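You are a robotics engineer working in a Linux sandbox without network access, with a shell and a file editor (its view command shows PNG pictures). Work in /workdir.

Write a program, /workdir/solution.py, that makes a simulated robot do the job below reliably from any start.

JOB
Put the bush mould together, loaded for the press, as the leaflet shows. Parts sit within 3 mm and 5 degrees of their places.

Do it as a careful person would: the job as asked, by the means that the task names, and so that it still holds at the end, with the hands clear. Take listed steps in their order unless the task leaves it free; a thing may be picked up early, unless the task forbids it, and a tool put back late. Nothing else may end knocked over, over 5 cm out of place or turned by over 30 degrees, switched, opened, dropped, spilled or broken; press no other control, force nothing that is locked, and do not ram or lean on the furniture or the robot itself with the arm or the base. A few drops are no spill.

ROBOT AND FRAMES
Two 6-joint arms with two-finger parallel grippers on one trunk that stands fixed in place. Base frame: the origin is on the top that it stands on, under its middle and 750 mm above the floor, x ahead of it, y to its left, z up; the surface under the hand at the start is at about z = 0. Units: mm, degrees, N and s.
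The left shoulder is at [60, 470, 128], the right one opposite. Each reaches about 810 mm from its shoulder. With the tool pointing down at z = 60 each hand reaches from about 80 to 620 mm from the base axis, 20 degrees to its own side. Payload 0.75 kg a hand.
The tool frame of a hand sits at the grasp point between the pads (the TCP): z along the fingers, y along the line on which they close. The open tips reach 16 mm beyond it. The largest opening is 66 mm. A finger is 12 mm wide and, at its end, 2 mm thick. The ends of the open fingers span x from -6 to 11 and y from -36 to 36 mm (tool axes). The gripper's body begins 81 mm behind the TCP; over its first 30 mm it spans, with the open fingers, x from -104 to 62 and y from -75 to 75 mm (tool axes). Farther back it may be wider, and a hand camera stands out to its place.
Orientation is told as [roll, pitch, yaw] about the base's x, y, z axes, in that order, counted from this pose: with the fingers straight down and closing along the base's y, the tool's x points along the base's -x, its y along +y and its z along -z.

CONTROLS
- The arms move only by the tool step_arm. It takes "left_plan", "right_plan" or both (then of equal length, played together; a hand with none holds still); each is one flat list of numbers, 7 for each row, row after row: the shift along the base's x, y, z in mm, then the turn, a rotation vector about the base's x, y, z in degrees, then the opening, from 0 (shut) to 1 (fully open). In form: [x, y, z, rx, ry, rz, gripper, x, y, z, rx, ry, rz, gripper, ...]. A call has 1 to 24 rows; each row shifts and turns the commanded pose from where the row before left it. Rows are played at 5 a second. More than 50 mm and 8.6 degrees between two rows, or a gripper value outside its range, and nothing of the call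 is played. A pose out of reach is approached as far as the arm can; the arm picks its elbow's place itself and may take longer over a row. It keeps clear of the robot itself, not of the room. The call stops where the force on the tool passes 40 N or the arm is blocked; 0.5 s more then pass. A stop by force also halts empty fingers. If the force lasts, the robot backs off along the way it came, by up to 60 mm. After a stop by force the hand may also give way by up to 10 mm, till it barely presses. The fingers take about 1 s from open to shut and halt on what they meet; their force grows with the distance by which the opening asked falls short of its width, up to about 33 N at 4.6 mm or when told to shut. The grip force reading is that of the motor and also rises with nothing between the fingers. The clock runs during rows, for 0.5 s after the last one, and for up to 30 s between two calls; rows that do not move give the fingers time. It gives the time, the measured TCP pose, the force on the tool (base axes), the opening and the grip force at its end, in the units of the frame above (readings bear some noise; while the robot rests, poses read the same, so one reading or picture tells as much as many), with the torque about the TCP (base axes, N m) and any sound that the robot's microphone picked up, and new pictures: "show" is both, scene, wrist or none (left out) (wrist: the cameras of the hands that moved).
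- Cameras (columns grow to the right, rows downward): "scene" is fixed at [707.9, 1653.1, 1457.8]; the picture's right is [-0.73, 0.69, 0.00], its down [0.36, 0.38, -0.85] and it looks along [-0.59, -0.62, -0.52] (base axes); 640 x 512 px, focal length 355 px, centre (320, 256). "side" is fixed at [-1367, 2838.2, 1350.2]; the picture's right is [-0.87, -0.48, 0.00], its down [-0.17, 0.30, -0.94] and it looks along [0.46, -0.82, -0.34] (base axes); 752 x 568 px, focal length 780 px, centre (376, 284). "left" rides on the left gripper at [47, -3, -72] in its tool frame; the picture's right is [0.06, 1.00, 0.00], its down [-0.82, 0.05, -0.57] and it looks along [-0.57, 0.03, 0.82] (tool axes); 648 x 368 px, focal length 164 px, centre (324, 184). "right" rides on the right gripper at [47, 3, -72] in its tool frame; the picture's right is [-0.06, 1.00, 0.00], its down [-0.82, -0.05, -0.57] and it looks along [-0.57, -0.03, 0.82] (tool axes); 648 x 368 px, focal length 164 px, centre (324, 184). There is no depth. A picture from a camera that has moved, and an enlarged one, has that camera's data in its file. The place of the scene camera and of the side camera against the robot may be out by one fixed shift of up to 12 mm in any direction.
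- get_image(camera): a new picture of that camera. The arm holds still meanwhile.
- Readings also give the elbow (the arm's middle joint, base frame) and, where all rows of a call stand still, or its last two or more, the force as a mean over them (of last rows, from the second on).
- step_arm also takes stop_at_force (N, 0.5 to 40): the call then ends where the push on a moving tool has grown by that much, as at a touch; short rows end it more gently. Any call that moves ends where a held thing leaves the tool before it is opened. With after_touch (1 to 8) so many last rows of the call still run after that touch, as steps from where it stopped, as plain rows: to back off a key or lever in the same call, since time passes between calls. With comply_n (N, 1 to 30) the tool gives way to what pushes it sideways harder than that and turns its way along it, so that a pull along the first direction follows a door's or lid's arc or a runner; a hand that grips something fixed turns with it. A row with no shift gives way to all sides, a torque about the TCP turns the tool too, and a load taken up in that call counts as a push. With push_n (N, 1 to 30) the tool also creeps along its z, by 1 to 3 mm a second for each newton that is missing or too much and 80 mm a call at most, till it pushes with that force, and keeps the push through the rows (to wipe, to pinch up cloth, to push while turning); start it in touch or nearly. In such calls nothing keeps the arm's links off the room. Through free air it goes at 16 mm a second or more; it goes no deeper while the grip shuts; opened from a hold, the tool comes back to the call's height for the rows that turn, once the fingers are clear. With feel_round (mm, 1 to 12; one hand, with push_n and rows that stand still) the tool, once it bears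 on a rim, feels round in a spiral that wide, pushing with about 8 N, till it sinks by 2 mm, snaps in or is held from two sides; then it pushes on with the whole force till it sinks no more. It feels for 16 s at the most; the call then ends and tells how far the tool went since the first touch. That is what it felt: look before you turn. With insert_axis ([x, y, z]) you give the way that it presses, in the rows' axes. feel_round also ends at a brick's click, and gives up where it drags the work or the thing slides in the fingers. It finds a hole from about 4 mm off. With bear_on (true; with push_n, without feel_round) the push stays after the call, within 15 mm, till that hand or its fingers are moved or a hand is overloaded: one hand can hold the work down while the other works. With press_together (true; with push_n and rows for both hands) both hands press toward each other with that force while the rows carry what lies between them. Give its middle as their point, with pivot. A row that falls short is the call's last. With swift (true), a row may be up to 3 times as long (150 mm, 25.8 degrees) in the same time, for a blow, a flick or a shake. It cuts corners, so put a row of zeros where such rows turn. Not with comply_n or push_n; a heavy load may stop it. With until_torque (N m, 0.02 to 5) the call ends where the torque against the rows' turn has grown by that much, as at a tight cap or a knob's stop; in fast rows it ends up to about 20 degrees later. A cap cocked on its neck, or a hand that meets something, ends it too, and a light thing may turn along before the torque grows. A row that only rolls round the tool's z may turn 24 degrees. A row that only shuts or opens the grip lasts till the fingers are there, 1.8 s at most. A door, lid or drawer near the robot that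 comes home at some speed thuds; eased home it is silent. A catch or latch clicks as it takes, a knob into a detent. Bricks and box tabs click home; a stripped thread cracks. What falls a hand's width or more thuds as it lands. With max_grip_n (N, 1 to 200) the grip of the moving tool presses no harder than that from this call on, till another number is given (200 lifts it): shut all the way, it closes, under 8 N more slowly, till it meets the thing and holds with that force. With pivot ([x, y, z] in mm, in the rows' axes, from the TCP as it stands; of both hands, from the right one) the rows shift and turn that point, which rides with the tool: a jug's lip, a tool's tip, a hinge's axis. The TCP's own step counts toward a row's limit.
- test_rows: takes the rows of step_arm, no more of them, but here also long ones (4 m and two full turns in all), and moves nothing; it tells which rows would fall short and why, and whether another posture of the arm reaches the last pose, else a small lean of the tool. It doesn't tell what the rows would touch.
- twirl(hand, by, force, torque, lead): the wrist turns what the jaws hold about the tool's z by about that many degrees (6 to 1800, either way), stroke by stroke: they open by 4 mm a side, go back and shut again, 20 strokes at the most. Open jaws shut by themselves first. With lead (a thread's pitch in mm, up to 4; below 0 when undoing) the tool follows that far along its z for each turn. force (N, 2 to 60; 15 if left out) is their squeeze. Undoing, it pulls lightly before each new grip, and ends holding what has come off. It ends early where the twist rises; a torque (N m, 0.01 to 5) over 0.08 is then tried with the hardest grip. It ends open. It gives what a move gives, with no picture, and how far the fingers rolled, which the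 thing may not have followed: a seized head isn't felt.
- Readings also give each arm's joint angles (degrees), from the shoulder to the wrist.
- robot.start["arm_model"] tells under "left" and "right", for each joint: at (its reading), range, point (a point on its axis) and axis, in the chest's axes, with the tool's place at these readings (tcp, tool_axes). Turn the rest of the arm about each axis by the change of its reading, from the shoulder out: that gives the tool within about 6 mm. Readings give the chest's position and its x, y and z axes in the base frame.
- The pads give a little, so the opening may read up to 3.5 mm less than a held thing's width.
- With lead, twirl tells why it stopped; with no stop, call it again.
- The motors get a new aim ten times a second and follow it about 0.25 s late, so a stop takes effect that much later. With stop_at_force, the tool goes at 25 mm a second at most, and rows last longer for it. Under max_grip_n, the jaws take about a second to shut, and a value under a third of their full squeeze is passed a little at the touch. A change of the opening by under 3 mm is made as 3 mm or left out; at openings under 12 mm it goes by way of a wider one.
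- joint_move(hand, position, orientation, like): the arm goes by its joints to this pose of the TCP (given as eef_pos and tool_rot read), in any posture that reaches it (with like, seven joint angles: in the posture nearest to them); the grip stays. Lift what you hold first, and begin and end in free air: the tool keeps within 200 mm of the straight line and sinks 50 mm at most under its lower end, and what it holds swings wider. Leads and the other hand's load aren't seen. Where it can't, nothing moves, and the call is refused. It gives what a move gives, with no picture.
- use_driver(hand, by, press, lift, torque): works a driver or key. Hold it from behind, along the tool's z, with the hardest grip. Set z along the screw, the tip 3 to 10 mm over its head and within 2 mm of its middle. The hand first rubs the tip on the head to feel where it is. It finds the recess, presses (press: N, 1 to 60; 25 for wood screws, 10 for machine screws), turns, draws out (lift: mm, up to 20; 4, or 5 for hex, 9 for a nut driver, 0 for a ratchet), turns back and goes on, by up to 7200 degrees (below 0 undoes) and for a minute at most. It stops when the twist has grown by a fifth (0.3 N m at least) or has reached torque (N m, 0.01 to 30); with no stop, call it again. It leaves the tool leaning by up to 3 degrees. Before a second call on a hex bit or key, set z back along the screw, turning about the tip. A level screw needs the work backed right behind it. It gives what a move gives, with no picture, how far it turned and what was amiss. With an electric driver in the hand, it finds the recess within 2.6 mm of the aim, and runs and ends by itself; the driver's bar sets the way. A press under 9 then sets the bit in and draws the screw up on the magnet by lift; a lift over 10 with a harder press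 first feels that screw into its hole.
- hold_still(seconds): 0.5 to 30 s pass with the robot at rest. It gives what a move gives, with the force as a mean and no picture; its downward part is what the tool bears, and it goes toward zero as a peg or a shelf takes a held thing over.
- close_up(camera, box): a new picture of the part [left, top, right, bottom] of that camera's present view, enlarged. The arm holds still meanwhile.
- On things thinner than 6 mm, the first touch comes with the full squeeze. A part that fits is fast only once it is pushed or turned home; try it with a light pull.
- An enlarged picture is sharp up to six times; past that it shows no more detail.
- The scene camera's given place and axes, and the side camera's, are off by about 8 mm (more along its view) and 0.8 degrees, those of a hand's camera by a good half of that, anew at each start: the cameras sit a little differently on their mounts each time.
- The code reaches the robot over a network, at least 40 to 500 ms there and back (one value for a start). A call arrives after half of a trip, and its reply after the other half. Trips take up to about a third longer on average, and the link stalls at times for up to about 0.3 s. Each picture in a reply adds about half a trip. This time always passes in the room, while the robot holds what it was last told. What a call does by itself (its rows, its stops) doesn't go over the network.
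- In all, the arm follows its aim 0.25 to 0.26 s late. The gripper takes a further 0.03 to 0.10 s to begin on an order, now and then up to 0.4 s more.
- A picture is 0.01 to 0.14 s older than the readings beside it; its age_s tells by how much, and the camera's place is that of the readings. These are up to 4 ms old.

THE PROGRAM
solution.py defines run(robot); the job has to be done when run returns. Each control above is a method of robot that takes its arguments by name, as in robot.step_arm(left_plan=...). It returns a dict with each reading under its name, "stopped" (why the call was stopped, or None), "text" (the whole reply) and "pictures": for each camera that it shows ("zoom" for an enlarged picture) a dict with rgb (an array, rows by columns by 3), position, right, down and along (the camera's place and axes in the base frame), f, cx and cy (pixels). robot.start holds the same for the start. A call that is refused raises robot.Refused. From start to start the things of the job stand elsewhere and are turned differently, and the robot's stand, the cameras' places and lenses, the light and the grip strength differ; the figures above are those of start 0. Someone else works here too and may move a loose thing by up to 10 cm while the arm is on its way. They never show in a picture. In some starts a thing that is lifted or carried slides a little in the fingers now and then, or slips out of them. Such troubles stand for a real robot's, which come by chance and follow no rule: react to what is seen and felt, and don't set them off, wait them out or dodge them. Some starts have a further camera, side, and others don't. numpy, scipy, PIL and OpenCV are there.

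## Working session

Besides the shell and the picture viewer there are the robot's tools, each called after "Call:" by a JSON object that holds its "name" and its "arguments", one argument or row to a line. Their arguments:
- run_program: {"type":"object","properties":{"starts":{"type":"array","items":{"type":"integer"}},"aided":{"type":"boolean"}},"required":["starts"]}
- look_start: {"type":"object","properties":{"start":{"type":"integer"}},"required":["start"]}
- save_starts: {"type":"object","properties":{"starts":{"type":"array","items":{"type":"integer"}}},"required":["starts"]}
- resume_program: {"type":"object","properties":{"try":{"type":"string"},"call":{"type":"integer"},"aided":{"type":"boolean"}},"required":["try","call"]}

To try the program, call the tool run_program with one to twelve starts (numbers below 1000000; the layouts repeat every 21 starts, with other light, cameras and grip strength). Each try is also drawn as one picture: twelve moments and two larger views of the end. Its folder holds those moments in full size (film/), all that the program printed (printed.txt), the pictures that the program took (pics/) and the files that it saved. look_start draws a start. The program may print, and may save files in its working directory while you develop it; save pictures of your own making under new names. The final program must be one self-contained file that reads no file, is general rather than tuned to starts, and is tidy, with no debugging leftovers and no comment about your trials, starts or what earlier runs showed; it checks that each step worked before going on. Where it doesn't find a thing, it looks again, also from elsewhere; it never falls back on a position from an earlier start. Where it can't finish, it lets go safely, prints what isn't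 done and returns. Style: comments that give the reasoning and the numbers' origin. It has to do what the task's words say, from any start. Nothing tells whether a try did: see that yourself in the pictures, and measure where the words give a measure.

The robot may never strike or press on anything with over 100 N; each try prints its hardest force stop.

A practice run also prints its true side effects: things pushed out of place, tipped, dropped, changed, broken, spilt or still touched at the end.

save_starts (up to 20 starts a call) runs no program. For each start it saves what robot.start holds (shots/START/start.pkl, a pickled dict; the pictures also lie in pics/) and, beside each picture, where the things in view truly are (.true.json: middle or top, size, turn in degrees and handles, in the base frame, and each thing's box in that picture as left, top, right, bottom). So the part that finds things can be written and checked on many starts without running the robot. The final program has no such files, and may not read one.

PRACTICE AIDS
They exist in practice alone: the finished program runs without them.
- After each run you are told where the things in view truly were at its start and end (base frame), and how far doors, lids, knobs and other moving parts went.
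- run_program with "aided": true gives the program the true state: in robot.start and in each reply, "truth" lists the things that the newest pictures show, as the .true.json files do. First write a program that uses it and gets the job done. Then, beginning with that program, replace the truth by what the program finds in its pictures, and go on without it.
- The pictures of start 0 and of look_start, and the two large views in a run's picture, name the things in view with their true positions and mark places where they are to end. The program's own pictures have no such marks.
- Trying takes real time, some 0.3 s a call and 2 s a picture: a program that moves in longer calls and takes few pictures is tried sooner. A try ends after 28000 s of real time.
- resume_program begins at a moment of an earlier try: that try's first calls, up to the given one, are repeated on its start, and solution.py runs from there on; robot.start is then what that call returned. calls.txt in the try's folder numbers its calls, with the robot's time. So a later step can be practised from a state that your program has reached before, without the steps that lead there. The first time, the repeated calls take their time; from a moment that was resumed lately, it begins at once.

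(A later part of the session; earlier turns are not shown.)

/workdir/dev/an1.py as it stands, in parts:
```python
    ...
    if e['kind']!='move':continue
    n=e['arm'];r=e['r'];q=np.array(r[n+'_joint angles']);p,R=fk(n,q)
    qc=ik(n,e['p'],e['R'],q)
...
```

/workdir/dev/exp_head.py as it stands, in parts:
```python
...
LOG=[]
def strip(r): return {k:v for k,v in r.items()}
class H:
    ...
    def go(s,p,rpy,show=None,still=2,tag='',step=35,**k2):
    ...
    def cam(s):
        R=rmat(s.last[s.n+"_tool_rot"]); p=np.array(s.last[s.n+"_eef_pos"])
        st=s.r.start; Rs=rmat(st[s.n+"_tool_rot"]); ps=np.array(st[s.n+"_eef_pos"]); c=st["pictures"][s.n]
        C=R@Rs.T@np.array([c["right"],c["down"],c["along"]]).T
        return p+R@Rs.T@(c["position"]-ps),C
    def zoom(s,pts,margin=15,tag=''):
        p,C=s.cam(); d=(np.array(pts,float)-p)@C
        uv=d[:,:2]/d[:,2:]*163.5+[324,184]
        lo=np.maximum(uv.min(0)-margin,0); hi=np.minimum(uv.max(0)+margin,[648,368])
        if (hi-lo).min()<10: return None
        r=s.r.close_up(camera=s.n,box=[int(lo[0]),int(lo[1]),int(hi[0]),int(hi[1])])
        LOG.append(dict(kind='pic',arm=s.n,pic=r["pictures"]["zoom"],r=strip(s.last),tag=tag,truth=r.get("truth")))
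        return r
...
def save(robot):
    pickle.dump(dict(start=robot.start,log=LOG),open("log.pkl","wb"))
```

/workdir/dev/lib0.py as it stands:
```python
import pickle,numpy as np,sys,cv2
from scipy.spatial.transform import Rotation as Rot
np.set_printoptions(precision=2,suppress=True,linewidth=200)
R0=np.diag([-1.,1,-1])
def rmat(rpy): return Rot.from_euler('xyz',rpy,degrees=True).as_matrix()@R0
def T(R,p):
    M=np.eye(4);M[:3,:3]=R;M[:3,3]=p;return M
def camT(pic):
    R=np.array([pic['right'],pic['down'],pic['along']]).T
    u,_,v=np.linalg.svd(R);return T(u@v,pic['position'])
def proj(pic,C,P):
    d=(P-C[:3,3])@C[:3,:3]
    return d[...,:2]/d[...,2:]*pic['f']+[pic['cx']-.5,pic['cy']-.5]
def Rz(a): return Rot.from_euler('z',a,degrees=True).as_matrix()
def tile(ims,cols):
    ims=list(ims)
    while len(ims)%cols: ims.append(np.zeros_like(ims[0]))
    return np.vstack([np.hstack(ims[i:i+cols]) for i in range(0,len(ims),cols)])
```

View /tmp/v.png

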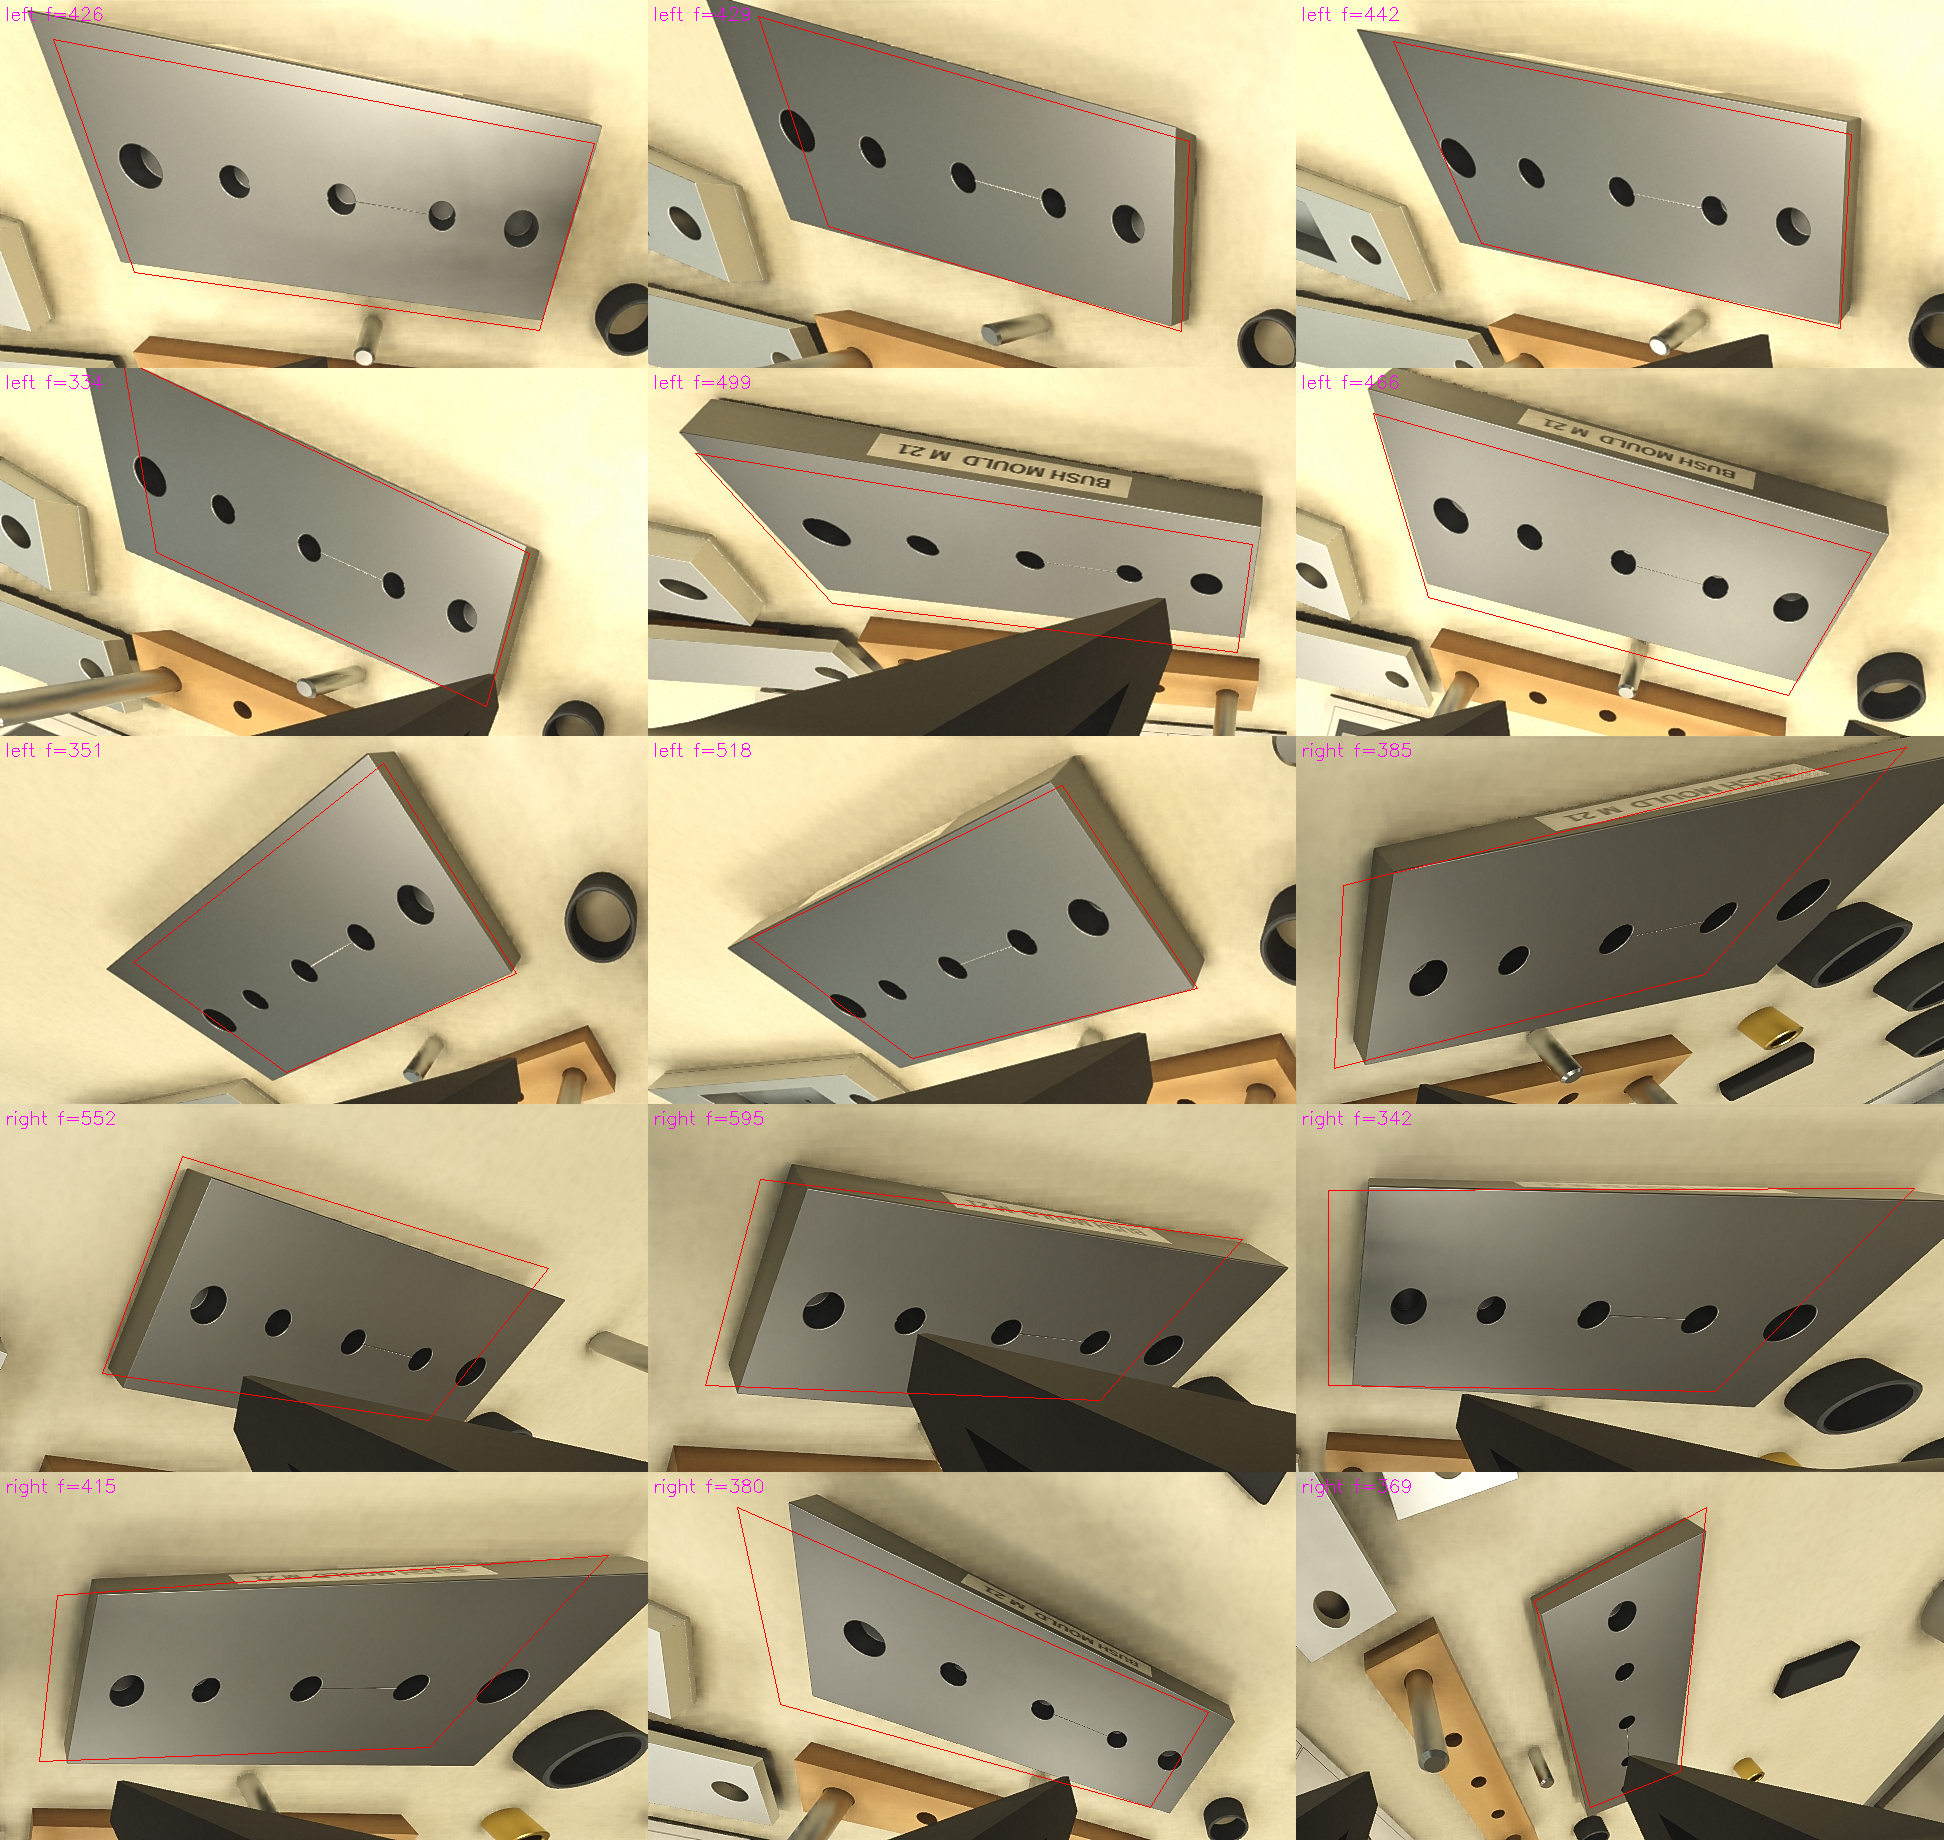

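```bash
cd /workdir; cat > dev/fit0.py <<'EOF'
from lib0 import *
def line(a,b,n):
    a=np.array(a,float);b=np.array(b,float);t=(np.arange(n)+.5)/n
    d=(b-a)/np.linalg.norm(b-a)
    return a+t[:,None]*(b-a),np.tile(d,(n,1))
def circ(x,y,z,r,n):
    a=np.arange(n)*2*np.pi/n
    return np.c_[x+r*np.cos(a),y+r*np.sin(a),np.full(n,float(z))],np.c_[-np.sin(a),np.cos(a),0*a]
def plate_edges(L,W,H,holes,eye,bottom=True):
    E=[]
    cs=[(L/2,W/2),(L/2,-W/2),(-L/2,-W/2),(-L/2,W/2)]
    vis=[eye[0]>L/2,eye[1]<-W/2,eye[0]<-L/2,eye[1]>W/2]
    for i in range(4):
        a,b=cs[i],cs[(i+1)%4];n=int(np.hypot(a[0]-b[0],a[1]-b[1])/4)
        E.append(line((*a,0),(*b,0),n))
        if bottom:
            if vis[i]: E.append(line((*a,-H),(*b,-H),n//3))
            if vis[i]!=vis[i-1]: E.append(line((*a,0),(*a,-H),5))
    for x,r in holes: E.append(circ(x,0,0,r,int(r*3)))
    return np.vstack([e[0] for e in E]),np.vstack([e[1] for e in E])
def prep(pic):
    g=np.log(pic['rgb'].astype(np.float32)+25)
    return cv2.GaussianBlur(g,(0,0),.7)
def pr(pic,d): return d[...,:2]/d[...,2:]*pic['f']+[pic['cx']-.5,pic['cy']-.5]
def profiles(img,uv,nrm,R):
    s=np.arange(-R-1,R+2,dtype=np.float32);tan=nrm[:,::-1]*[1,-1]
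    acc=0
    for k in(-1.5,0,1.5):
        xy=(uv+k*tan)[:,None]+s[None,:,None]*nrm[:,None]
        acc=acc+cv2.remap(img,xy[...,0].astype(np.float32),xy[...,1].astype(np.float32),cv2.INTER_LINEAR,borderMode=cv2.BORDER_REPLICATE)
    return np.linalg.norm(acc[:,2:]-acc[:,:-2],axis=2)/6/1.73
def fit(pic,img,M,edges,sched=(24,16,10,6,4,2.5,1.5,1,1),prior=None):
    # M: object in camera
    for sig in sched:
        eye=np.linalg.inv(M)[:3,3];P,Tn=edges(eye)
        d=P@M[:3,:3].T+M[:3,3];uv=pr(pic,d);t2=pr(pic,d+.1*Tn@M[:3,:3].T)-uv
        t2/=np.linalg.norm(t2,axis=1,keepdims=True);nrm=t2[:,::-1]*[1,-1]
        ok=(uv[:,0]>2)&(uv[:,0]<645)&(uv[:,1]>2)&(uv[:,1]<365)
        d,uv,nrm,P=d[ok],uv[ok],nrm[ok],P[ok]
        R=int(2.5*sig)+2;g=profiles(img,uv,nrm,R)
        a,b,c=g[:,:-2],g[:,1:-1],g[:,2:]
        pk=(b>=a)&(b>c)
        off=np.arange(-R+1,R)+.5*(a-c)/np.minimum(a-2*b+c,-1e-6)*pk
        st=pk*b**2/(b**2+.03**2)
        gu=pic['f']/d[:,2:]*np.c_[nrm,-(nrm*d[:,:2]).sum(1)/d[:,2]]
        Jm=np.c_[np.cross(d-M[:3,3],gu),gu]
        x=np.zeros(6)
        for it in range(3):
            w=st*np.exp(-.5*((off-(Jm@x)[:,None])/sig)**2);W=w.sum(1)
            r=(w*off).sum(1)/(W+1e-9);wt=W/(W+.15)
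            A=(Jm*wt[:,None]).T@Jm/sig**2+np.diag([1/.02**2]*3+[1/4.**2]*3)
            x=np.linalg.solve(A,(Jm*wt[:,None]).T@r/sig**2)
        M=T(Rot.from_rotvec(x[:3]).as_matrix()@M[:3,:3],M[:3,3]+x[3:])
    return M,w.max(1).mean(),(uv,wt,r-Jm@x,P)
def search(pic,img,M,edges,n=12,rng=np.random.default_rng(0)):
    best=None
    for k in range(n):
        M0=T(Rot.from_rotvec(rng.normal(0,.035,3)*(k>0)).as_matrix(),[0,0,0])@M
        M0[:3,3]+=rng.normal(0,5,3)*(k>0)
        r=fit(pic,img,M0,edges)
        if best is None or r[1]>best[1]: best=r
    return best
EOF
cat > dev/an3.py <<'EOF'
from fit0 import *
D=pickle.load(open(sys.argv[1],'rb'))
b=[t for t in D['start']['truth'] if t['name']=='mould base'][0]
B=T(Rz(b['yaw']),[*b['centre'][:2],24])
ims=[];acc=[]
ed=lambda eye:plate_edges(220,90,24,[],eye)
for e in [e for e in D['log'] if e['kind']=='pic'][::3]:
    pic=e['pic'];im=pic['rgb'].copy();img=prep(pic)
    M,sc,(uv,wt,r,P)=search(pic,img,np.linalg.inv(camT(pic))@B,ed,20)
    gx,gy=np.meshgrid(np.arange(-120,120,.2),np.arange(-15,15,.2))
    q=pr(pic,np.dstack([gx,gy,0*gx])@M[:3,:3].T+M[:3,3]).astype(np.float32)
    if sc>.7: acc.append(cv2.remap(pic['rgb'],q[...,0],q[...,1],cv2.INTER_CUBIC))
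    for p,w in zip(uv,wt): cv2.circle(im,tuple(p.round().astype(int)),1,(0,255,0) if w>.5 else (255,0,0),-1)
    print(sc,np.std(r[wt>.5]))
    ims.append(im)
cv2.imwrite('/tmp/v.png',tile(ims,3)[...,::-1])
cv2.imwrite('/tmp/v2.png',np.vstack(acc[:8])[...,::-1])
m=np.median(acc,0).mean(2)
row=m[70:80].mean(0);g=np.abs(np.gradient(row))
print([round(-120+.2*i,1) for i in range(2,len(g)-2) if g[i]>3 and g[i]==g[max(0,i-5):i+6].max()])
EOF
time python3 dev/an3.py runs/005_start1/log.pkl
```

```text
0.8392244191615226 0.2986383929973553
0.9262366851864462 0.25456284783226507
0.8675914830788732 0.28114785830151173
0.6742366946834133 0.5954846748825424
0.8001865785672163 0.42508634521113975
0.8599996974312922 0.27069758751591405
0.9310641665758382 0.3276743432552716
0.8899641620000804 0.3205095017967032
0.8368548112098858 0.48843326704015566
0.7398509050630864 0.2148891879916729
0.6528566941740048 0.4853916294522296
0.8564282147555594 0.27859696740689116
0.8646250408619858 0.35599134383757247
0.8804553221554807 0.389771648600234
0.7254869162631911 0.3953199797839086
[-109.8, -94.2, -77.6, -53.2, -41.0, -31.4, -28.6, -26.6, -21.2, -16.6, -13.4, -11.6, -6.2, 6.0, 41.2, 53.2, 77.8, 94.4, 110.2]
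real	0m5.230s
user	0m5.288s
sys	0m0.160s
```

View /tmp/v2.png

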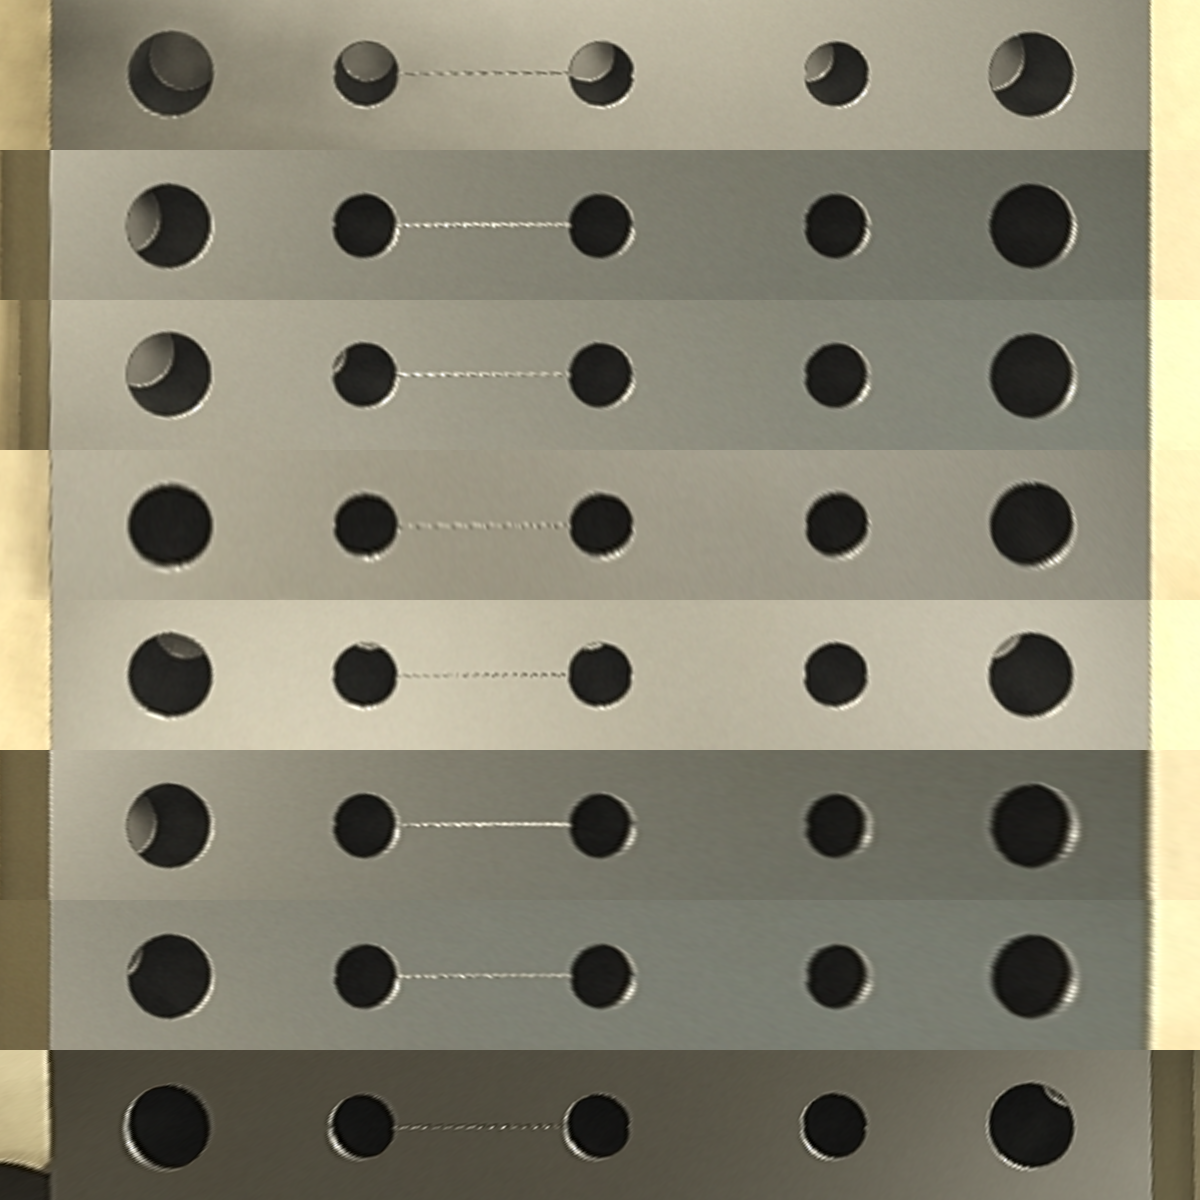

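```bash
cd /workdir; cat > dev/an4.py <<'EOF'
from fit0 import *
import fit0
D=pickle.load(open(sys.argv[1],'rb'))
b=[t for t in D['start']['truth'] if t['name']=='mould base'][0]
B=T(Rz(b['yaw']),[*b['centre'][:2],24])
H=[(-86,8.4),(86,8.4),(47,6.3),(-47,6.3),(0,6.3)]
ed=lambda eye:plate_edges(220,90,24,H,eye)
ed2=lambda eye:plate_edges(220,90,24,H,eye,False)
out=[]
for e in [e for e in D['log'] if e['kind']=='pic']:
    pic=e['pic'];img=prep(pic)
    M,sc,_=search(pic,img,np.linalg.inv(camT(pic))@B,ed,20)
    img=cv2.GaussianBlur(pic['rgb'].astype(np.float32)/120,(0,0),.7)
    M,sc,(uv,wt,r,P)=fit(pic,img,M,ed2,(1.5,1,1,.7,.7))
    C=B@np.linalg.inv(M);Cn=camT(pic)
    n=e['arm']
    print(n,round(sc,2),round(np.std(r[wt>.5]),2),'dp',C[:3,3]-Cn[:3,3],'dr',Rot.from_matrix(C[:3,:3]@Cn[:3,:3].T).as_rotvec(degrees=True),np.array(e['r'][n+'_joint angles'])[[0,1,3,4,5,6]])
    out.append(dict(arm=n,sc=sc,M=M,Cn=Cn,r={k:v for k,v in e['r'].items() if k!='pictures'}))
st={k:v for k,v in D['start'].items() if k!='pictures'}
pickle.dump(dict(B=B,out=out,start=st),open(sys.argv[1].replace('log','fits'),'wb'))
EOF
python3 dev/an4.py runs/005_start1/log.pkl > /tmp/a.txt &  python3 dev/an4.py runs/005_start3/log.pkl > /tmp/b.txt; wait; cat /tmp/a.txt; echo; cat /tmp/b.txt
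```

```text
left 0.83 0.41 dp [ 2.28 -7.08 -5.01] dr [ 1.7  -1.16  0.34] [66.  27.6 58.6 -6.4 92.2 70.9]
left 0.89 0.29 dp [ 5.09 -5.01 -4.02] dr [ 1.18 -1.35 -0.03] [ 77.2  -0.6 100.6 -16.2  75.9  97.8]
left 0.8 0.37 dp [ 0.16 -7.51 -2.54] dr [ 1.5  -1.02  0.01] [69.5 10.2 91.1 -9.2 59.8 36.4]
left 0.92 0.27 dp [ 2.89 -5.68 -5.47] dr [ 1.84 -0.39 -0.37] [ 43.3  -2.8 100.6   9.8  77.6  51.8]
left 0.88 0.26 dp [ 3.15 -5.39 -5.78] dr [ 0.95 -1.57  0.05] [ 79.7  13.   80.2 -14.1  80.4  80.1]
left 0.82 0.4 dp [ 2.02 -6.04 -3.95] dr [ 1.96 -0.85 -0.07] [57.4  0.  97.8  2.1 80.  63.2]
left 0.85 0.37 dp [ 2.16 -6.6  -3.07] dr [ 1.92 -0.63 -0.18] [ 55.3  -0.2 102.7   4.1  65.8  59.3]
left 0.84 0.32 dp [ 5.23 -6.48 -1.49] dr [ 0.93 -1.4  -0.02] [ 87.7 -13.8 122.8 -25.7  64.  110.5]
left 0.87 0.29 dp [ 1.9  -6.63 -5.36] dr [ 1.48 -0.61 -0.09] [60.9 25.7 63.8  6.8 81.9 48.8]
left 0.84 0.32 dp [ 2.84 -5.43 -6.32] dr [ 1.64 -0.47 -0.79] [ 49.5   3.7 105.3  14.9  66.3  63.1]
left 0.91 0.25 dp [ 1.11 -6.2  -4.98] dr [ 1.9  -0.28 -0.19] [36.4  3.3 92.   4.2 86.3 21.6]
left 0.85 0.36 dp [ 2.94 -6.32 -2.61] dr [ 1.93 -0.71  0.02] [ 54.9  -4.4 102.2  -2.6  72.3  60.2]
left 0.85 0.27 dp [ 6.05 -4.94 -4.39] dr [ 0.64 -1.64 -0.08] [ 89.8   9.6  93.  -24.1  84.5 102.9]
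left 0.86 0.32 dp [ 2.3  -6.88 -3.16] dr [ 1.62 -0.96  0.08] [ 65.5  -1.8 100.4  -7.8  70.3  57.7]
left 0.87 0.31 dp [ 2.31 -5.95 -5.4 ] dr [ 1.16 -1.46 -0.03] [ 73.7  16.1  79.8 -10.1  75.5  75. ]
left 0.94 0.2 dp [ 4.26 -5.83 -3.46] dr [ 0.83 -1.48  0.18] [ 81.3  16.2  79.6 -24.3  74.1  94. ]
left 0.77 0.39 dp [ 1.15 -7.58 -2.09] dr [ 1.5  -0.96  0.03] [ 68.3   2.8 102.4 -14.2  55.8  45.7]
left 0.82 0.33 dp [ 0.39 -7.12 -4.91] dr [ 1.37 -1.29 -0.08] [68.3 17.1 81.9 -4.8 65.8 54.3]
left 0.92 0.26 dp [ 1.21 -6.64 -4.24] dr [ 1.65 -0.73 -0.27] [ 49.5   3.2 100.   -2.7  62.9  25. ]
left 0.94 0.21 dp [ 5.42 -5.19 -3.56] dr [ 0.66 -1.5   0.04] [ 88.2  10.5  88.9 -25.1  77.5 105.9]
left 0.91 0.23 dp [ 3.5  -5.22 -5.21] dr [ 1.35 -1.29  0.14] [70.3 21.5 70.8 -9.9 84.4 87.4]
left 0.89 0.31 dp [ 2.15 -6.74 -4.08] dr [ 1.48 -0.75 -0.29] [ 55.2 -12.2 118.7  -5.3  51.7  34. ]
right 0.93 0.22 dp [ 4.1  -7.89 -1.47] dr [-2.36  0.58  1.06] [ 53.5 -22.8 119.5  -9.6  64.4  43.9]
right 0.94 0.18 dp [ 5.06 -7.69 -3.11] dr [-2.51 -0.15  1.34] [75.  27.6 56.  -5.  88.6 50.4]
right 0.84 0.32 dp [ 4.07 -8.89 -1.97] dr [-2.89  0.19  0.46] [ 65.6 -12.6 126.8 -22.4  49.2  83.9]
right 0.82 0.27 dp [ 4.51 -8.32 -0.93] dr [-1.72  0.99  1.74] [56.3 25.7 70.6  6.1 86.3 48.5]
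right 0.78 0.24 dp [ 4.61 -8.79 -1.82] dr [-2.8  -0.4   0.57] [ 83.1   4.   95.9 -24.7  82.9  72.9]
right 0.79 0.21 dp [ 4.09 -6.9  -0.9 ] dr [-1.5   0.87  1.79] [ 40.8 -11.4 112.9  10.   68.5  20.2]
right 0.86 0.29 dp [ 2.94 -8.38 -2.45] dr [-2.63  0.    1.08] [ 70.1  16.6  79.1 -11.4  78.6  64.7]
right 0.89 0.23 dp [ 3.22 -8.21 -0.39] dr [-1.73  1.1   1.66] [54.9 19.1 77.8  2.8 88.  56.7]
right 0.72 0.33 dp [ 4.42 -8.03 -0.99] dr [-2.44  0.5   1.16] [ 60.  -14.6 118.8  -4.   60.8  48.8]
right 0.94 0.17 dp [ 6.35 -8.37 -2.71] dr [-2.74 -0.52  0.86] [ 80.   13.6  83.9 -17.7  72.   54.8]
right 0.92 0.25 dp [ 2.12 -8.83 -3.66] dr [-2.66  0.01  1.02] [ 72.5  17.7  78.4 -14.1  77.9  83.4]
right 0.84 0.37 dp [ 3.57 -8.04  0.69] dr [-2.68  0.76  0.89] [ 62.1   7.5  98.7 -12.4  70.9  62.7]
right 0.9 0.26 dp [ 1.12 -8.31 -1.35] dr [-2.72  0.25  0.72] [ 73.2  13.9  79.  -20.   91.8  82. ]
right 0.93 0.18 dp [ 3.4  -9.12 -3.74] dr [-2.85 -0.26  0.68] [ 78.8   7.1 100.  -21.4  68.4  97.8]
right 0.88 0.29 dp [ 2.93 -7.87  0.85] dr [-2.78  0.65  0.79] [ 67.   -4.8 104.6 -15.7  78.5  70.5]
right 0.9 0.22 dp [ 0.97 -7.81 -0.75] dr [-2.47  0.56  1.1 ] [ 73.5  27.1  60.3 -10.6 104.9  88.3]
right 0.86 0.23 dp [ 5.39 -6.91 -1.09] dr [-1.65  0.7   1.67] [ 43.5  -4.8 104.6   8.5  64.5   9.8]
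right 0.94 0.18 dp [ 6.22 -7.82 -4.04] dr [-2.51 -0.42  1.26] [75.2 16.9 76.6 -5.1 70.1 45.3]
right 0.86 0.36 dp [ 3.3  -8.32 -2.28] dr [-2.06  0.68  1.38] [ 50.9  -2.3 109.9  -1.4  57.3  47.4]
right 0.91 0.27 dp [ 3.13 -8.47 -0.82] dr [-1.84  1.02  1.56] [50.2  8.7 93.5  1.5 72.4 50. ]
right 0.73 0.3 dp [ 8.86 -2.47  0.6 ] dr [-1.    0.74  2.2 ] [ 31.3   5.8  94.6  22.8  69.7 -43.1]
right 0.96 0.14 dp [ 7.61 -7.84 -2.69] dr [-2.77 -0.78  0.78] [ 85.5  11.4  88.  -20.4  69.8  50.2]

left 0.79 0.46 dp [-1.34 -2.1  -9.04] dr [ 1.14 -1.61 -2.67] [65.8 27.7 58.7 -6.1 92.  70.6]
left 0.85 0.36 dp [-0.24 -0.5  -7.97] dr [ 1.31 -1.59 -2.98] [ 76.9  -0.7 100.9 -16.   75.4  97.6]
left 0.84 0.37 dp [-1.57 -2.38 -8.88] dr [ 0.78 -1.86 -2.89] [47.  18.3 83.5 14.6 74.  50.5]
left 0.93 0.24 dp [-0.78 -1.42 -9.39] dr [ 0.91 -1.74 -2.79] [ 43.   -3.5 101.6  10.6  77.3  51.2]
left 0.78 0.33 dp [-0.16  0.07 -9.78] dr [ 0.87 -1.9  -3.05] [ 79.7  12.7  80.6 -13.5  79.7  79.9]
left 0.81 0.37 dp [ -0.25  -0.01 -10.39] dr [ 0.62 -1.64 -2.97] [57.4 -0.3 97.7  2.5 80.2 62.8]
left 0.88 0.33 dp [-0.34 -1.25 -9.81] dr [ 0.85 -2.02 -2.87] [ 55.4  -0.4 102.7   4.7  65.7  59.2]
left 0.77 0.37 dp [ 0.27 -0.97 -7.02] dr [ 1.36 -1.61 -2.85] [ 87.4 -14.3 123.4 -25.6  63.4 109.8]
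left 0.84 0.32 dp [-2.02 -1.52 -9.93] dr [ 0.72 -1.94 -2.96] [ 49.3   1.8 107.4  15.4  64.8  62.5]
left 0.91 0.28 dp [ 0.48 -0.82 -9.57] dr [ 1.07 -1.77 -2.91] [ 54.6  -4.9 103.7  -2.   71.7  60.1]
left 0.77 0.35 dp [ 0.99  0.89 -8.08] dr [ 1.3  -1.21 -2.95] [ 89.6   8.9  93.3 -24.1  84.3 102.3]
left 0.7 0.46 dp [ 0.25 -1.63 -7.03] dr [ 1.25 -1.82 -2.72] [ 64.9  -1.8 100.2  -7.1  70.5  56.7]
left 0.77 0.4 dp [-0.39 -0.97 -9.16] dr [ 0.94 -1.91 -2.96] [73.5 15.6 79.9 -9.6 75.3 74.7]
left 0.9 0.28 dp [ 0.32 -0.83 -9.7 ] dr [ 1.24 -2.13 -2.92] [ 81.1  15.6  79.9 -24.   73.5  93.7]
left 0.88 0.3 dp [ 3.15  0.49 -8.52] dr [ 1.3  -1.43 -2.99] [ 70.5  -8.6 107.9 -22.6  76.   79.1]
left 0.83 0.35 dp [ 0.54 -0.36 -7.79] dr [ 1.44 -1.24 -2.85] [ 75.    7.3  92.2 -20.1  79.4  97.3]
left 0.92 0.25 dp [-1.09 -0.05 -9.02] dr [ 0.68 -1.33 -2.91] [ 39.7  -5.8 103.1   8.1  90.1  47.5]
left 0.86 0.33 dp [ 0.74  0.2  -8.85] dr [ 1.23 -1.65 -3.  ] [ 87.6  10.6  88.4 -24.7  77.1 105.2]
left 0.88 0.31 dp [ 3.97 -0.18 -7.32] dr [ 1.63 -1.63 -2.94] [ 57.  -17.8 119.3 -22.   64.5  50.4]
left 0.84 0.32 dp [-0.93 -1.16 -9.58] dr [ 1.08 -1.65 -2.83] [69.9 21.3 71.3 -9.7 83.7 87.3]
left 0.73 0.31 dp [ 2.73 -1.56 -8.08] dr [ 1.14 -2.12 -2.84] [ 55.  -12.1 118.8  -4.4  51.7  33.3]
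left 0.88 0.31 dp [ 3.36  0.23 -8.2 ] dr [ 1.42 -1.53 -2.99] [ 59.6 -16.8 116.3 -18.7  72.7  53.5]
right 0.87 0.31 dp [ -1.16   5.13 -11.57] dr [-2.03 -4.18  1.14] [75.2 26.7 58.1 -4.7 87.5 50.5]
right 0.72 0.47 dp [ 3.14  4.15 -8.67] dr [-2.5  -3.68  3.43] [ 66.  -12.1 126.9 -22.7  48.9  84.3]
right 0.89 0.25 dp [ 4.77  3.63 -6.87] dr [-1.46 -4.09  2.07] [ 83.2   2.8  96.5 -24.7  83.2  73.5]
right 0.69 0.39 dp [ -0.88   1.82 -10.59] dr [-3.92 -2.61  2.68] [ 40.8 -11.2 113.4  10.1  68.   20.3]
right 0.85 0.31 dp [ -0.05   3.51 -10.35] dr [-2.32 -4.08  2.03] [ 70.4  16.9  79.7 -11.5  78.1  65.1]
right 0.85 0.33 dp [ 0.72  2.81 -9.08] dr [-2.35 -4.04  1.98] [ 69.5  20.9  75.2 -14.9  82.   51.7]
right 0.87 0.28 dp [ -1.58   2.23 -11.27] dr [-3.23 -3.05  1.74] [52.5 22.7 66.6  0.5 93.  37. ]
right 0.9 0.24 dp [ 2.15  5.   -8.31] dr [-1.68 -4.21  2.07] [ 80.4  14.9  83.8 -17.7  72.1  54.8]
right 0.83 0.34 dp [ 1.13  2.43 -9.63] dr [-2.82 -3.59  2.7 ] [ 62.    7.7  99.1 -12.4  70.5  62.6]
right 0.86 0.29 dp [ 1.53  5.21 -9.49] dr [-2.32 -4.31  2.41] [70.1  4.  97.2 -9.6 60.7 39.7]
right 0.87 0.28 dp [ 1.63  2.78 -8.44] dr [-2.16 -3.94  1.64] [ 73.3  13.7  79.7 -20.2  91.5  82.3]
right 0.82 0.35 dp [ 3.2   2.48 -7.84] dr [-2.71 -3.54  2.17] [ 66.7  -4.7 104.9 -15.6  78.8  70.5]
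right 0.81 0.33 dp [ -1.23   3.   -11.34] dr [-3.14 -3.08  2.08] [54.9 19.3 73.   6.4 86.3 28. ]
right 0.82 0.4 dp [  0.86   2.93 -11.19] dr [-3.65 -2.88  2.64] [ 43.6  -4.7 105.1   8.4  64.    9.9]
right 0.9 0.26 dp [  0.16   5.77 -10.62] dr [-2.   -4.23  1.84] [75.6 16.8 77.2 -5.2 69.7 45.8]
right 0.9 0.27 dp [ 0.21  2.73 -9.56] dr [-3.25 -3.3   2.37] [56.8 20.2 80.  -9.  77.3 46.8]
right 0.8 0.36 dp [ 3.45  5.55 -6.06] dr [-2.22 -4.19  2.29] [ 72.3  -7.5 107.4  -6.5  60.7   3.6]
right 0.83 0.38 dp [ 0.06  3.62 -9.7 ] dr [-3.61 -2.99  2.82] [ 50.9  -3.4 110.8  -1.4  57.   47.5]
right 0.8 0.43 dp [-1.37  3.64 -9.7 ] dr [-3.8  -2.91  2.55] [50.7  8.8 93.7  1.3 72.4 50.5]
right 0.7 0.23 dp [ -1.12   4.36 -10.31] dr [-3.98 -2.1   2.71] [ 31.6   5.2  95.8  22.6  68.3 -42.9]
right 0.89 0.25 dp [ 3.4   5.72 -6.9 ] dr [-1.26 -4.28  2.15] [ 85.8  11.2  88.7 -20.8  69.7  50.7]
right 0.79 0.33 dp [ 2.76  5.39 -8.78] dr [-2.43 -4.02  2.83] [ 67.5  -3.5 112.  -12.3  49.9  34.4]
```

```bash
cd /workdir; cat > dev/an5.py <<'EOF'
from lib0 import *
from scipy.optimize import least_squares
J=[0,1,3,4,5,6]
def chain(m,q):
    R=np.eye(3);t=np.zeros(3);ax_=[];pt_=[]
    for k,j in enumerate(J):
        ax=np.array(m['axis'][j]);ax=ax/np.linalg.norm(ax);pt=np.array(m['point'][j])
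        ax_.append(R@ax);pt_.append(R@pt+t+[0,0,128])
        Rj=Rot.from_rotvec(ax*np.radians(q[k]-m['at'][j])).as_matrix()
        t=t+R@(pt-Rj@pt);R=R@Rj
    return T(R@np.array(m['tool_axes']).T,R@np.array(m['tcp'])+t+[0,0,128]),np.array(ax_),np.array(pt_)
def dT(x): return T(Rot.from_rotvec(x[:3],degrees=True).as_matrix(),x[3:6])
for f in sys.argv[1:]:
  D=pickle.load(open(f,'rb'))
  for n in('left','right'):
    m=D['start']['arm_model'][n];O=[o for o in D['out'] if o['arm']==n]
    rows=[];qp=None
    for o in O:
        q=np.array(o['r'][n+'_joint angles'])[J];Tt,ax,pt=chain(m,q)
        Tr=T(rmat(o['r'][n+'_tool_rot']),o['r'][n+'_eef_pos'])
        C=D['B']@np.linalg.inv(o['M']);Cn=o['Cn']
        y=np.r_[Rot.from_matrix(C[:3,:3]@Cn[:3,:3].T).as_rotvec(degrees=True),C[:3,3]-Cn[:3,3]]
        c=Cn[:3,3]
        Jq=np.vstack([ax.T,np.cross(ax,c-pt).T*np.pi/180])
        Jm=np.zeros((6,6));Jm[:3,:3]=Tt[:3,:3];Jm[3:,3:]=Tt[:3,:3]
        Jb=np.zeros((6,6));Jb[:3,:3]=np.eye(3);Jb[3:,3:]=np.eye(3);Jb[3:,:3]=np.cross(np.eye(3),c-pt[0]).T*np.pi/180
        # gravity torques
        masses=[(1,(pt[1]+pt[2])/2,1.5),(2,(pt[2]+pt[4])/2,1.0),(4,(pt[4]+pt[5])/2,.4),(5,Tt[:3,3]+Tt[:3,:3]@[0,0,-95],.7)]
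        tau=np.array([sum(np.cross(p-pt[k],[0,0,-9.81e-3*mm])@ax[k] for l,p,mm in masses if l>=k) for k in range(6)])
        sg=np.sign(q-qp) if qp is not None else 0*q;qp=q
        rows.append((y,Jq,Jm,Jb,tau,sg,q))
    W=np.array([1/.05]*3+[1/.2]*3)
    for name,feat,pri in[
      ('off+mount',lambda Jq,Jm,Jb,tau,sg,q:np.c_[Jq,Jm],[2]*6+[.5]*3+[4]*3),
      ('+base',lambda Jq,Jm,Jb,tau,sg,q:np.c_[Jq,Jm,Jb],[2]*6+[.5]*3+[4]*3+[.3]*3+[.5]*3),
      ('+grav',lambda Jq,Jm,Jb,tau,sg,q:np.c_[Jq,Jm,Jb,(Jq*tau)[:,1:5]],[2]*6+[.5]*3+[4]*3+[.3]*3+[.5]*3+[.3,.3,1,1]),
      ('+grav+dir',lambda Jq,Jm,Jb,tau,sg,q:np.c_[Jq,Jm,Jb,(Jq*tau)[:,1:5],Jq*sg],[2]*6+[.5]*3+[4]*3+[.3]*3+[.5]*3+[.3,.3,1,1]+[.3]*6),
      ('+grav+sat',lambda Jq,Jm,Jb,tau,sg,q:np.c_[Jq,Jm,Jb,(Jq*tau)[:,1:5],(Jq*np.tanh(tau/.1))[:,3:5]],[2]*6+[.5]*3+[4]*3+[.3]*3+[.5]*3+[.3,.3,1,1]+[.3]*2),
      ]:
        A=np.vstack([feat(*r[1:])*W[:,None] for r in rows]);y=np.concatenate([r[0]*W for r in rows])
        x=np.linalg.solve(A.T@A+np.diag(1/np.array(pri)**2),A.T@y)
        res=(y-A@x).reshape(-1,6)/W
        print(f,n,name,'rms',res.std(0));print('     ',x)
        if name=='+grav':
            for r,e in zip(rows,res):
                if '-v' in sys.argv[0]: print(np.linalg.solve(r[1],e),r[4],r[5])
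EOF
python3 dev/an5.py runs/005_start1/fits.pkl runs/005_start3/fits.pkl
```

```text
runs/005_start1/fits.pkl left off+mount rms [0.14 0.12 0.1  0.67 0.51 0.92]
      [ 0.53  0.49 -0.56 -1.56  0.93  0.54 -0.17 -0.05 -0.03 -2.26 -5.19  4.29]
runs/005_start1/fits.pkl left +base rms [0.15 0.12 0.1  0.58 0.46 0.9 ]
      [ 0.52  0.37 -0.26 -1.5   0.77  0.58 -0.12  0.05 -0.03 -2.26 -4.31  4.1   0.07 -0.16 -0.01  0.95 -1.34  0.68]
runs/005_start1/fits.pkl left +grav rms [0.14 0.12 0.09 0.59 0.47 0.88]
      [ 0.52  0.31  1.04 -1.46  0.76  0.57 -0.13 -0.01 -0.02 -2.19 -4.2   3.94  0.19 -0.06 -0.01  0.75 -1.01  0.44 -0.   -0.3  -0.25  0.44]
runs/005_start1/fits.pkl left +grav+dir rms [0.13 0.12 0.08 0.58 0.46 0.81]
      [ 0.5   0.24  0.96 -1.54  0.81  0.58 -0.14  0.03 -0.01 -2.12 -4.12  3.79  0.14 -0.05 -0.01  0.68 -1.69 -0.09 -0.   -0.26 -0.11  0.08  0.01 -0.02 -0.09  0.02 -0.11 -0.04]
runs/005_start1/fits.pkl left +grav+sat rms [0.14 0.12 0.09 0.59 0.47 0.88]
      [ 0.52  0.31  1.04 -1.46  0.76  0.57 -0.13 -0.01 -0.02 -2.18 -4.2   3.94  0.19 -0.06 -0.01  0.75 -1.01  0.44 -0.   -0.3  -0.23  0.41 -0.    0.01]
runs/005_start1/fits.pkl right off+mount rms [0.11 0.15 0.08 0.63 0.79 1.15]
      [-0.27  0.92 -0.79 -0.13  2.13 -1.72  0.1  -0.3  -0.08 -1.27 -5.73 -0.36]
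runs/005_start1/fits.pkl right +base rms [0.09 0.13 0.07 0.36 0.33 0.59]
      [ 0.01  0.94 -0.34  0.19  1.93 -1.47  0.13  0.03 -0.06 -0.77 -5.38 -0.93  0.14 -0.74  0.    5.49 -0.29 -0.74]
runs/005_start1/fits.pkl right +grav rms [0.09 0.13 0.08 0.37 0.33 0.58]
      [-0.    1.   -0.81  0.21  1.92 -1.47  0.12  0.04 -0.06 -0.82 -5.39 -1.23  0.04 -0.71 -0.    5.22 -0.67 -0.81 -0.01  0.09 -0.19 -0.16]
runs/005_start1/fits.pkl right +grav+dir rms [0.09 0.13 0.07 0.36 0.31 0.56]
      [ 0.    0.93 -0.63  0.2   1.91 -1.47  0.14  0.05 -0.06 -0.79 -5.43 -1.32  0.05 -0.7   0.    5.35 -0.33 -0.97 -0.01  0.07 -0.16 -0.24  0.01 -0.01 -0.05  0.02 -0.06  0.01]
runs/005_start1/fits.pkl right +grav+sat rms [0.09 0.13 0.08 0.37 0.34 0.58]
      [-0.    1.01 -0.84  0.21  1.91 -1.48  0.12  0.05 -0.05 -0.82 -5.4  -1.23  0.04 -0.7  -0.    5.19 -0.68 -0.81 -0.01  0.09 -0.22 -0.46  0.    0.06]
runs/005_start3/fits.pkl left off+mount rms [0.11 0.08 0.1  0.43 0.51 0.75]
      [ 0.56  0.28  0.1  -1.04 -0.52 -2.21 -0.32 -0.6   0.11 -0.07 -0.47  6.26]
runs/005_start3/fits.pkl left +base rms [0.11 0.09 0.09 0.42 0.45 0.71]
      [ 0.63  0.34  0.26 -0.99 -0.66 -2.08 -0.39 -0.44  0.14  0.07 -0.37  6.35 -0.09 -0.25 -0.01  1.48 -0.07  0.2 ]
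runs/005_start3/fits.pkl left +grav rms [0.11 0.09 0.09 0.42 0.44 0.69]
      [ 0.64  0.35 -1.   -0.99 -0.68 -2.07 -0.41 -0.41  0.14 -0.14 -0.36  6.29 -0.08 -0.27 -0.01  1.36 -0.05  0.2  -0.    0.27 -0.05 -0.31]
runs/005_start3/fits.pkl left +grav+dir rms [0.1  0.09 0.09 0.43 0.46 0.67]
      [ 0.62  0.27 -0.96 -1.03 -0.62 -2.08 -0.4  -0.38  0.13 -0.05 -0.47  6.36 -0.07 -0.26 -0.01  1.31 -0.14  0.08  0.    0.26 -0.06 -0.54  0.02 -0.01 -0.03  0.   -0.05  0.  ]
runs/005_start3/fits.pkl left +grav+sat rms [0.11 0.09 0.09 0.42 0.44 0.69]
      [ 0.64  0.34 -1.09 -0.97 -0.67 -2.07 -0.43 -0.43  0.14 -0.21 -0.3   6.31 -0.09 -0.27 -0.01  1.35 -0.12  0.17 -0.    0.29 -0.09  0.26  0.01 -0.12]
runs/005_start3/fits.pkl right off+mount rms [0.11 0.15 0.09 1.14 0.55 0.79]
      [ 1.48  0.65 -0.81 -4.31  0.73 -0.15  0.36  0.01 -0.14  0.6   1.9   8.43]
runs/005_start3/fits.pkl right +base rms [0.11 0.13 0.08 0.44 0.4  0.63]
      [ 1.12  0.23 -0.41 -4.37  0.67 -0.46  0.14 -0.08 -0.12  0.92  0.14  7.65 -0.22  0.12  0.03 -1.93  4.18  0.3 ]
runs/005_start3/fits.pkl right +grav rms [0.11 0.12 0.08 0.43 0.4  0.63]
      [ 1.12  0.16 -0.49 -4.38  0.68 -0.45  0.15 -0.05 -0.12  0.93  0.13  7.4  -0.25  0.14  0.03 -1.93  4.17  0.    0.    0.01 -0.12 -0.14]
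runs/005_start3/fits.pkl right +grav+dir rms [0.12 0.12 0.08 0.43 0.38 0.58]
      [ 1.12  0.02 -0.22 -4.38  0.65 -0.46  0.15 -0.05 -0.1   0.96  0.17  7.33 -0.31  0.17  0.03 -1.93  4.11  0.05  0.02 -0.04 -0.16 -0.06  0.01 -0.03  0.01  0.02  0.03  0.04]
runs/005_start3/fits.pkl right +grav+sat rms [0.11 0.12 0.08 0.45 0.42 0.63]
      [ 1.12  0.16 -0.54 -4.37  0.68 -0.45  0.15 -0.06 -0.12  0.9   0.14  7.36 -0.27  0.15  0.03 -1.94  4.1  -0.01  0.    0.02  0.12 -0.37 -0.07  0.06]
```

```bash
cd /workdir; cat dev/exp_head.py - > solution.py <<'EOF'
def run(robot):
    L=H(robot,"left");R=H(robot,"right")
    R.go([300,-300,230],[0,0,0])
    L.go([280,90,200],[0,0,0])
    R.go([280,-150,230],[0,-70,90])
    def z(): R.zoom([L.p+[i*140,0,j] for i in(-1,1) for j in (-20,220)],5,'other')
    def own(a):
        r=robot.get_image(camera=a.n); LOG.append(dict(kind='pic',arm=a.n,pic=r["pictures"][a.n],r=strip(a.last),tag='own'))
        r=robot.close_up(camera=a.n,box=[236,130,412,230]); LOG.append(dict(kind='pic',arm=a.n,pic=r["pictures"]["zoom"],r=strip(a.last),tag='ownz'))
    z()
    L.go(L.p,[0,0,90]); z()
    L.go(L.p,[0,0,-90]); z()
    L.g=0.2; L.go(L.p,[0,0,-90],still=8); z()
    R.go([300,-300,230],[0,0,0])
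    L.go([250,200,130],[0,25,0]); R.go([200,-300,130],[0,25,0])
    for a in (L,R):
        for g in (1,.75,.5,.25,0):
            a.g=g; a.go(a.p,a.R,still=7); print(g,a.last[a.n+"_opening"],a.last[a.n+"_grasp_force"]); own(a)
    save(robot)
EOF
```

```text
(no output)
```

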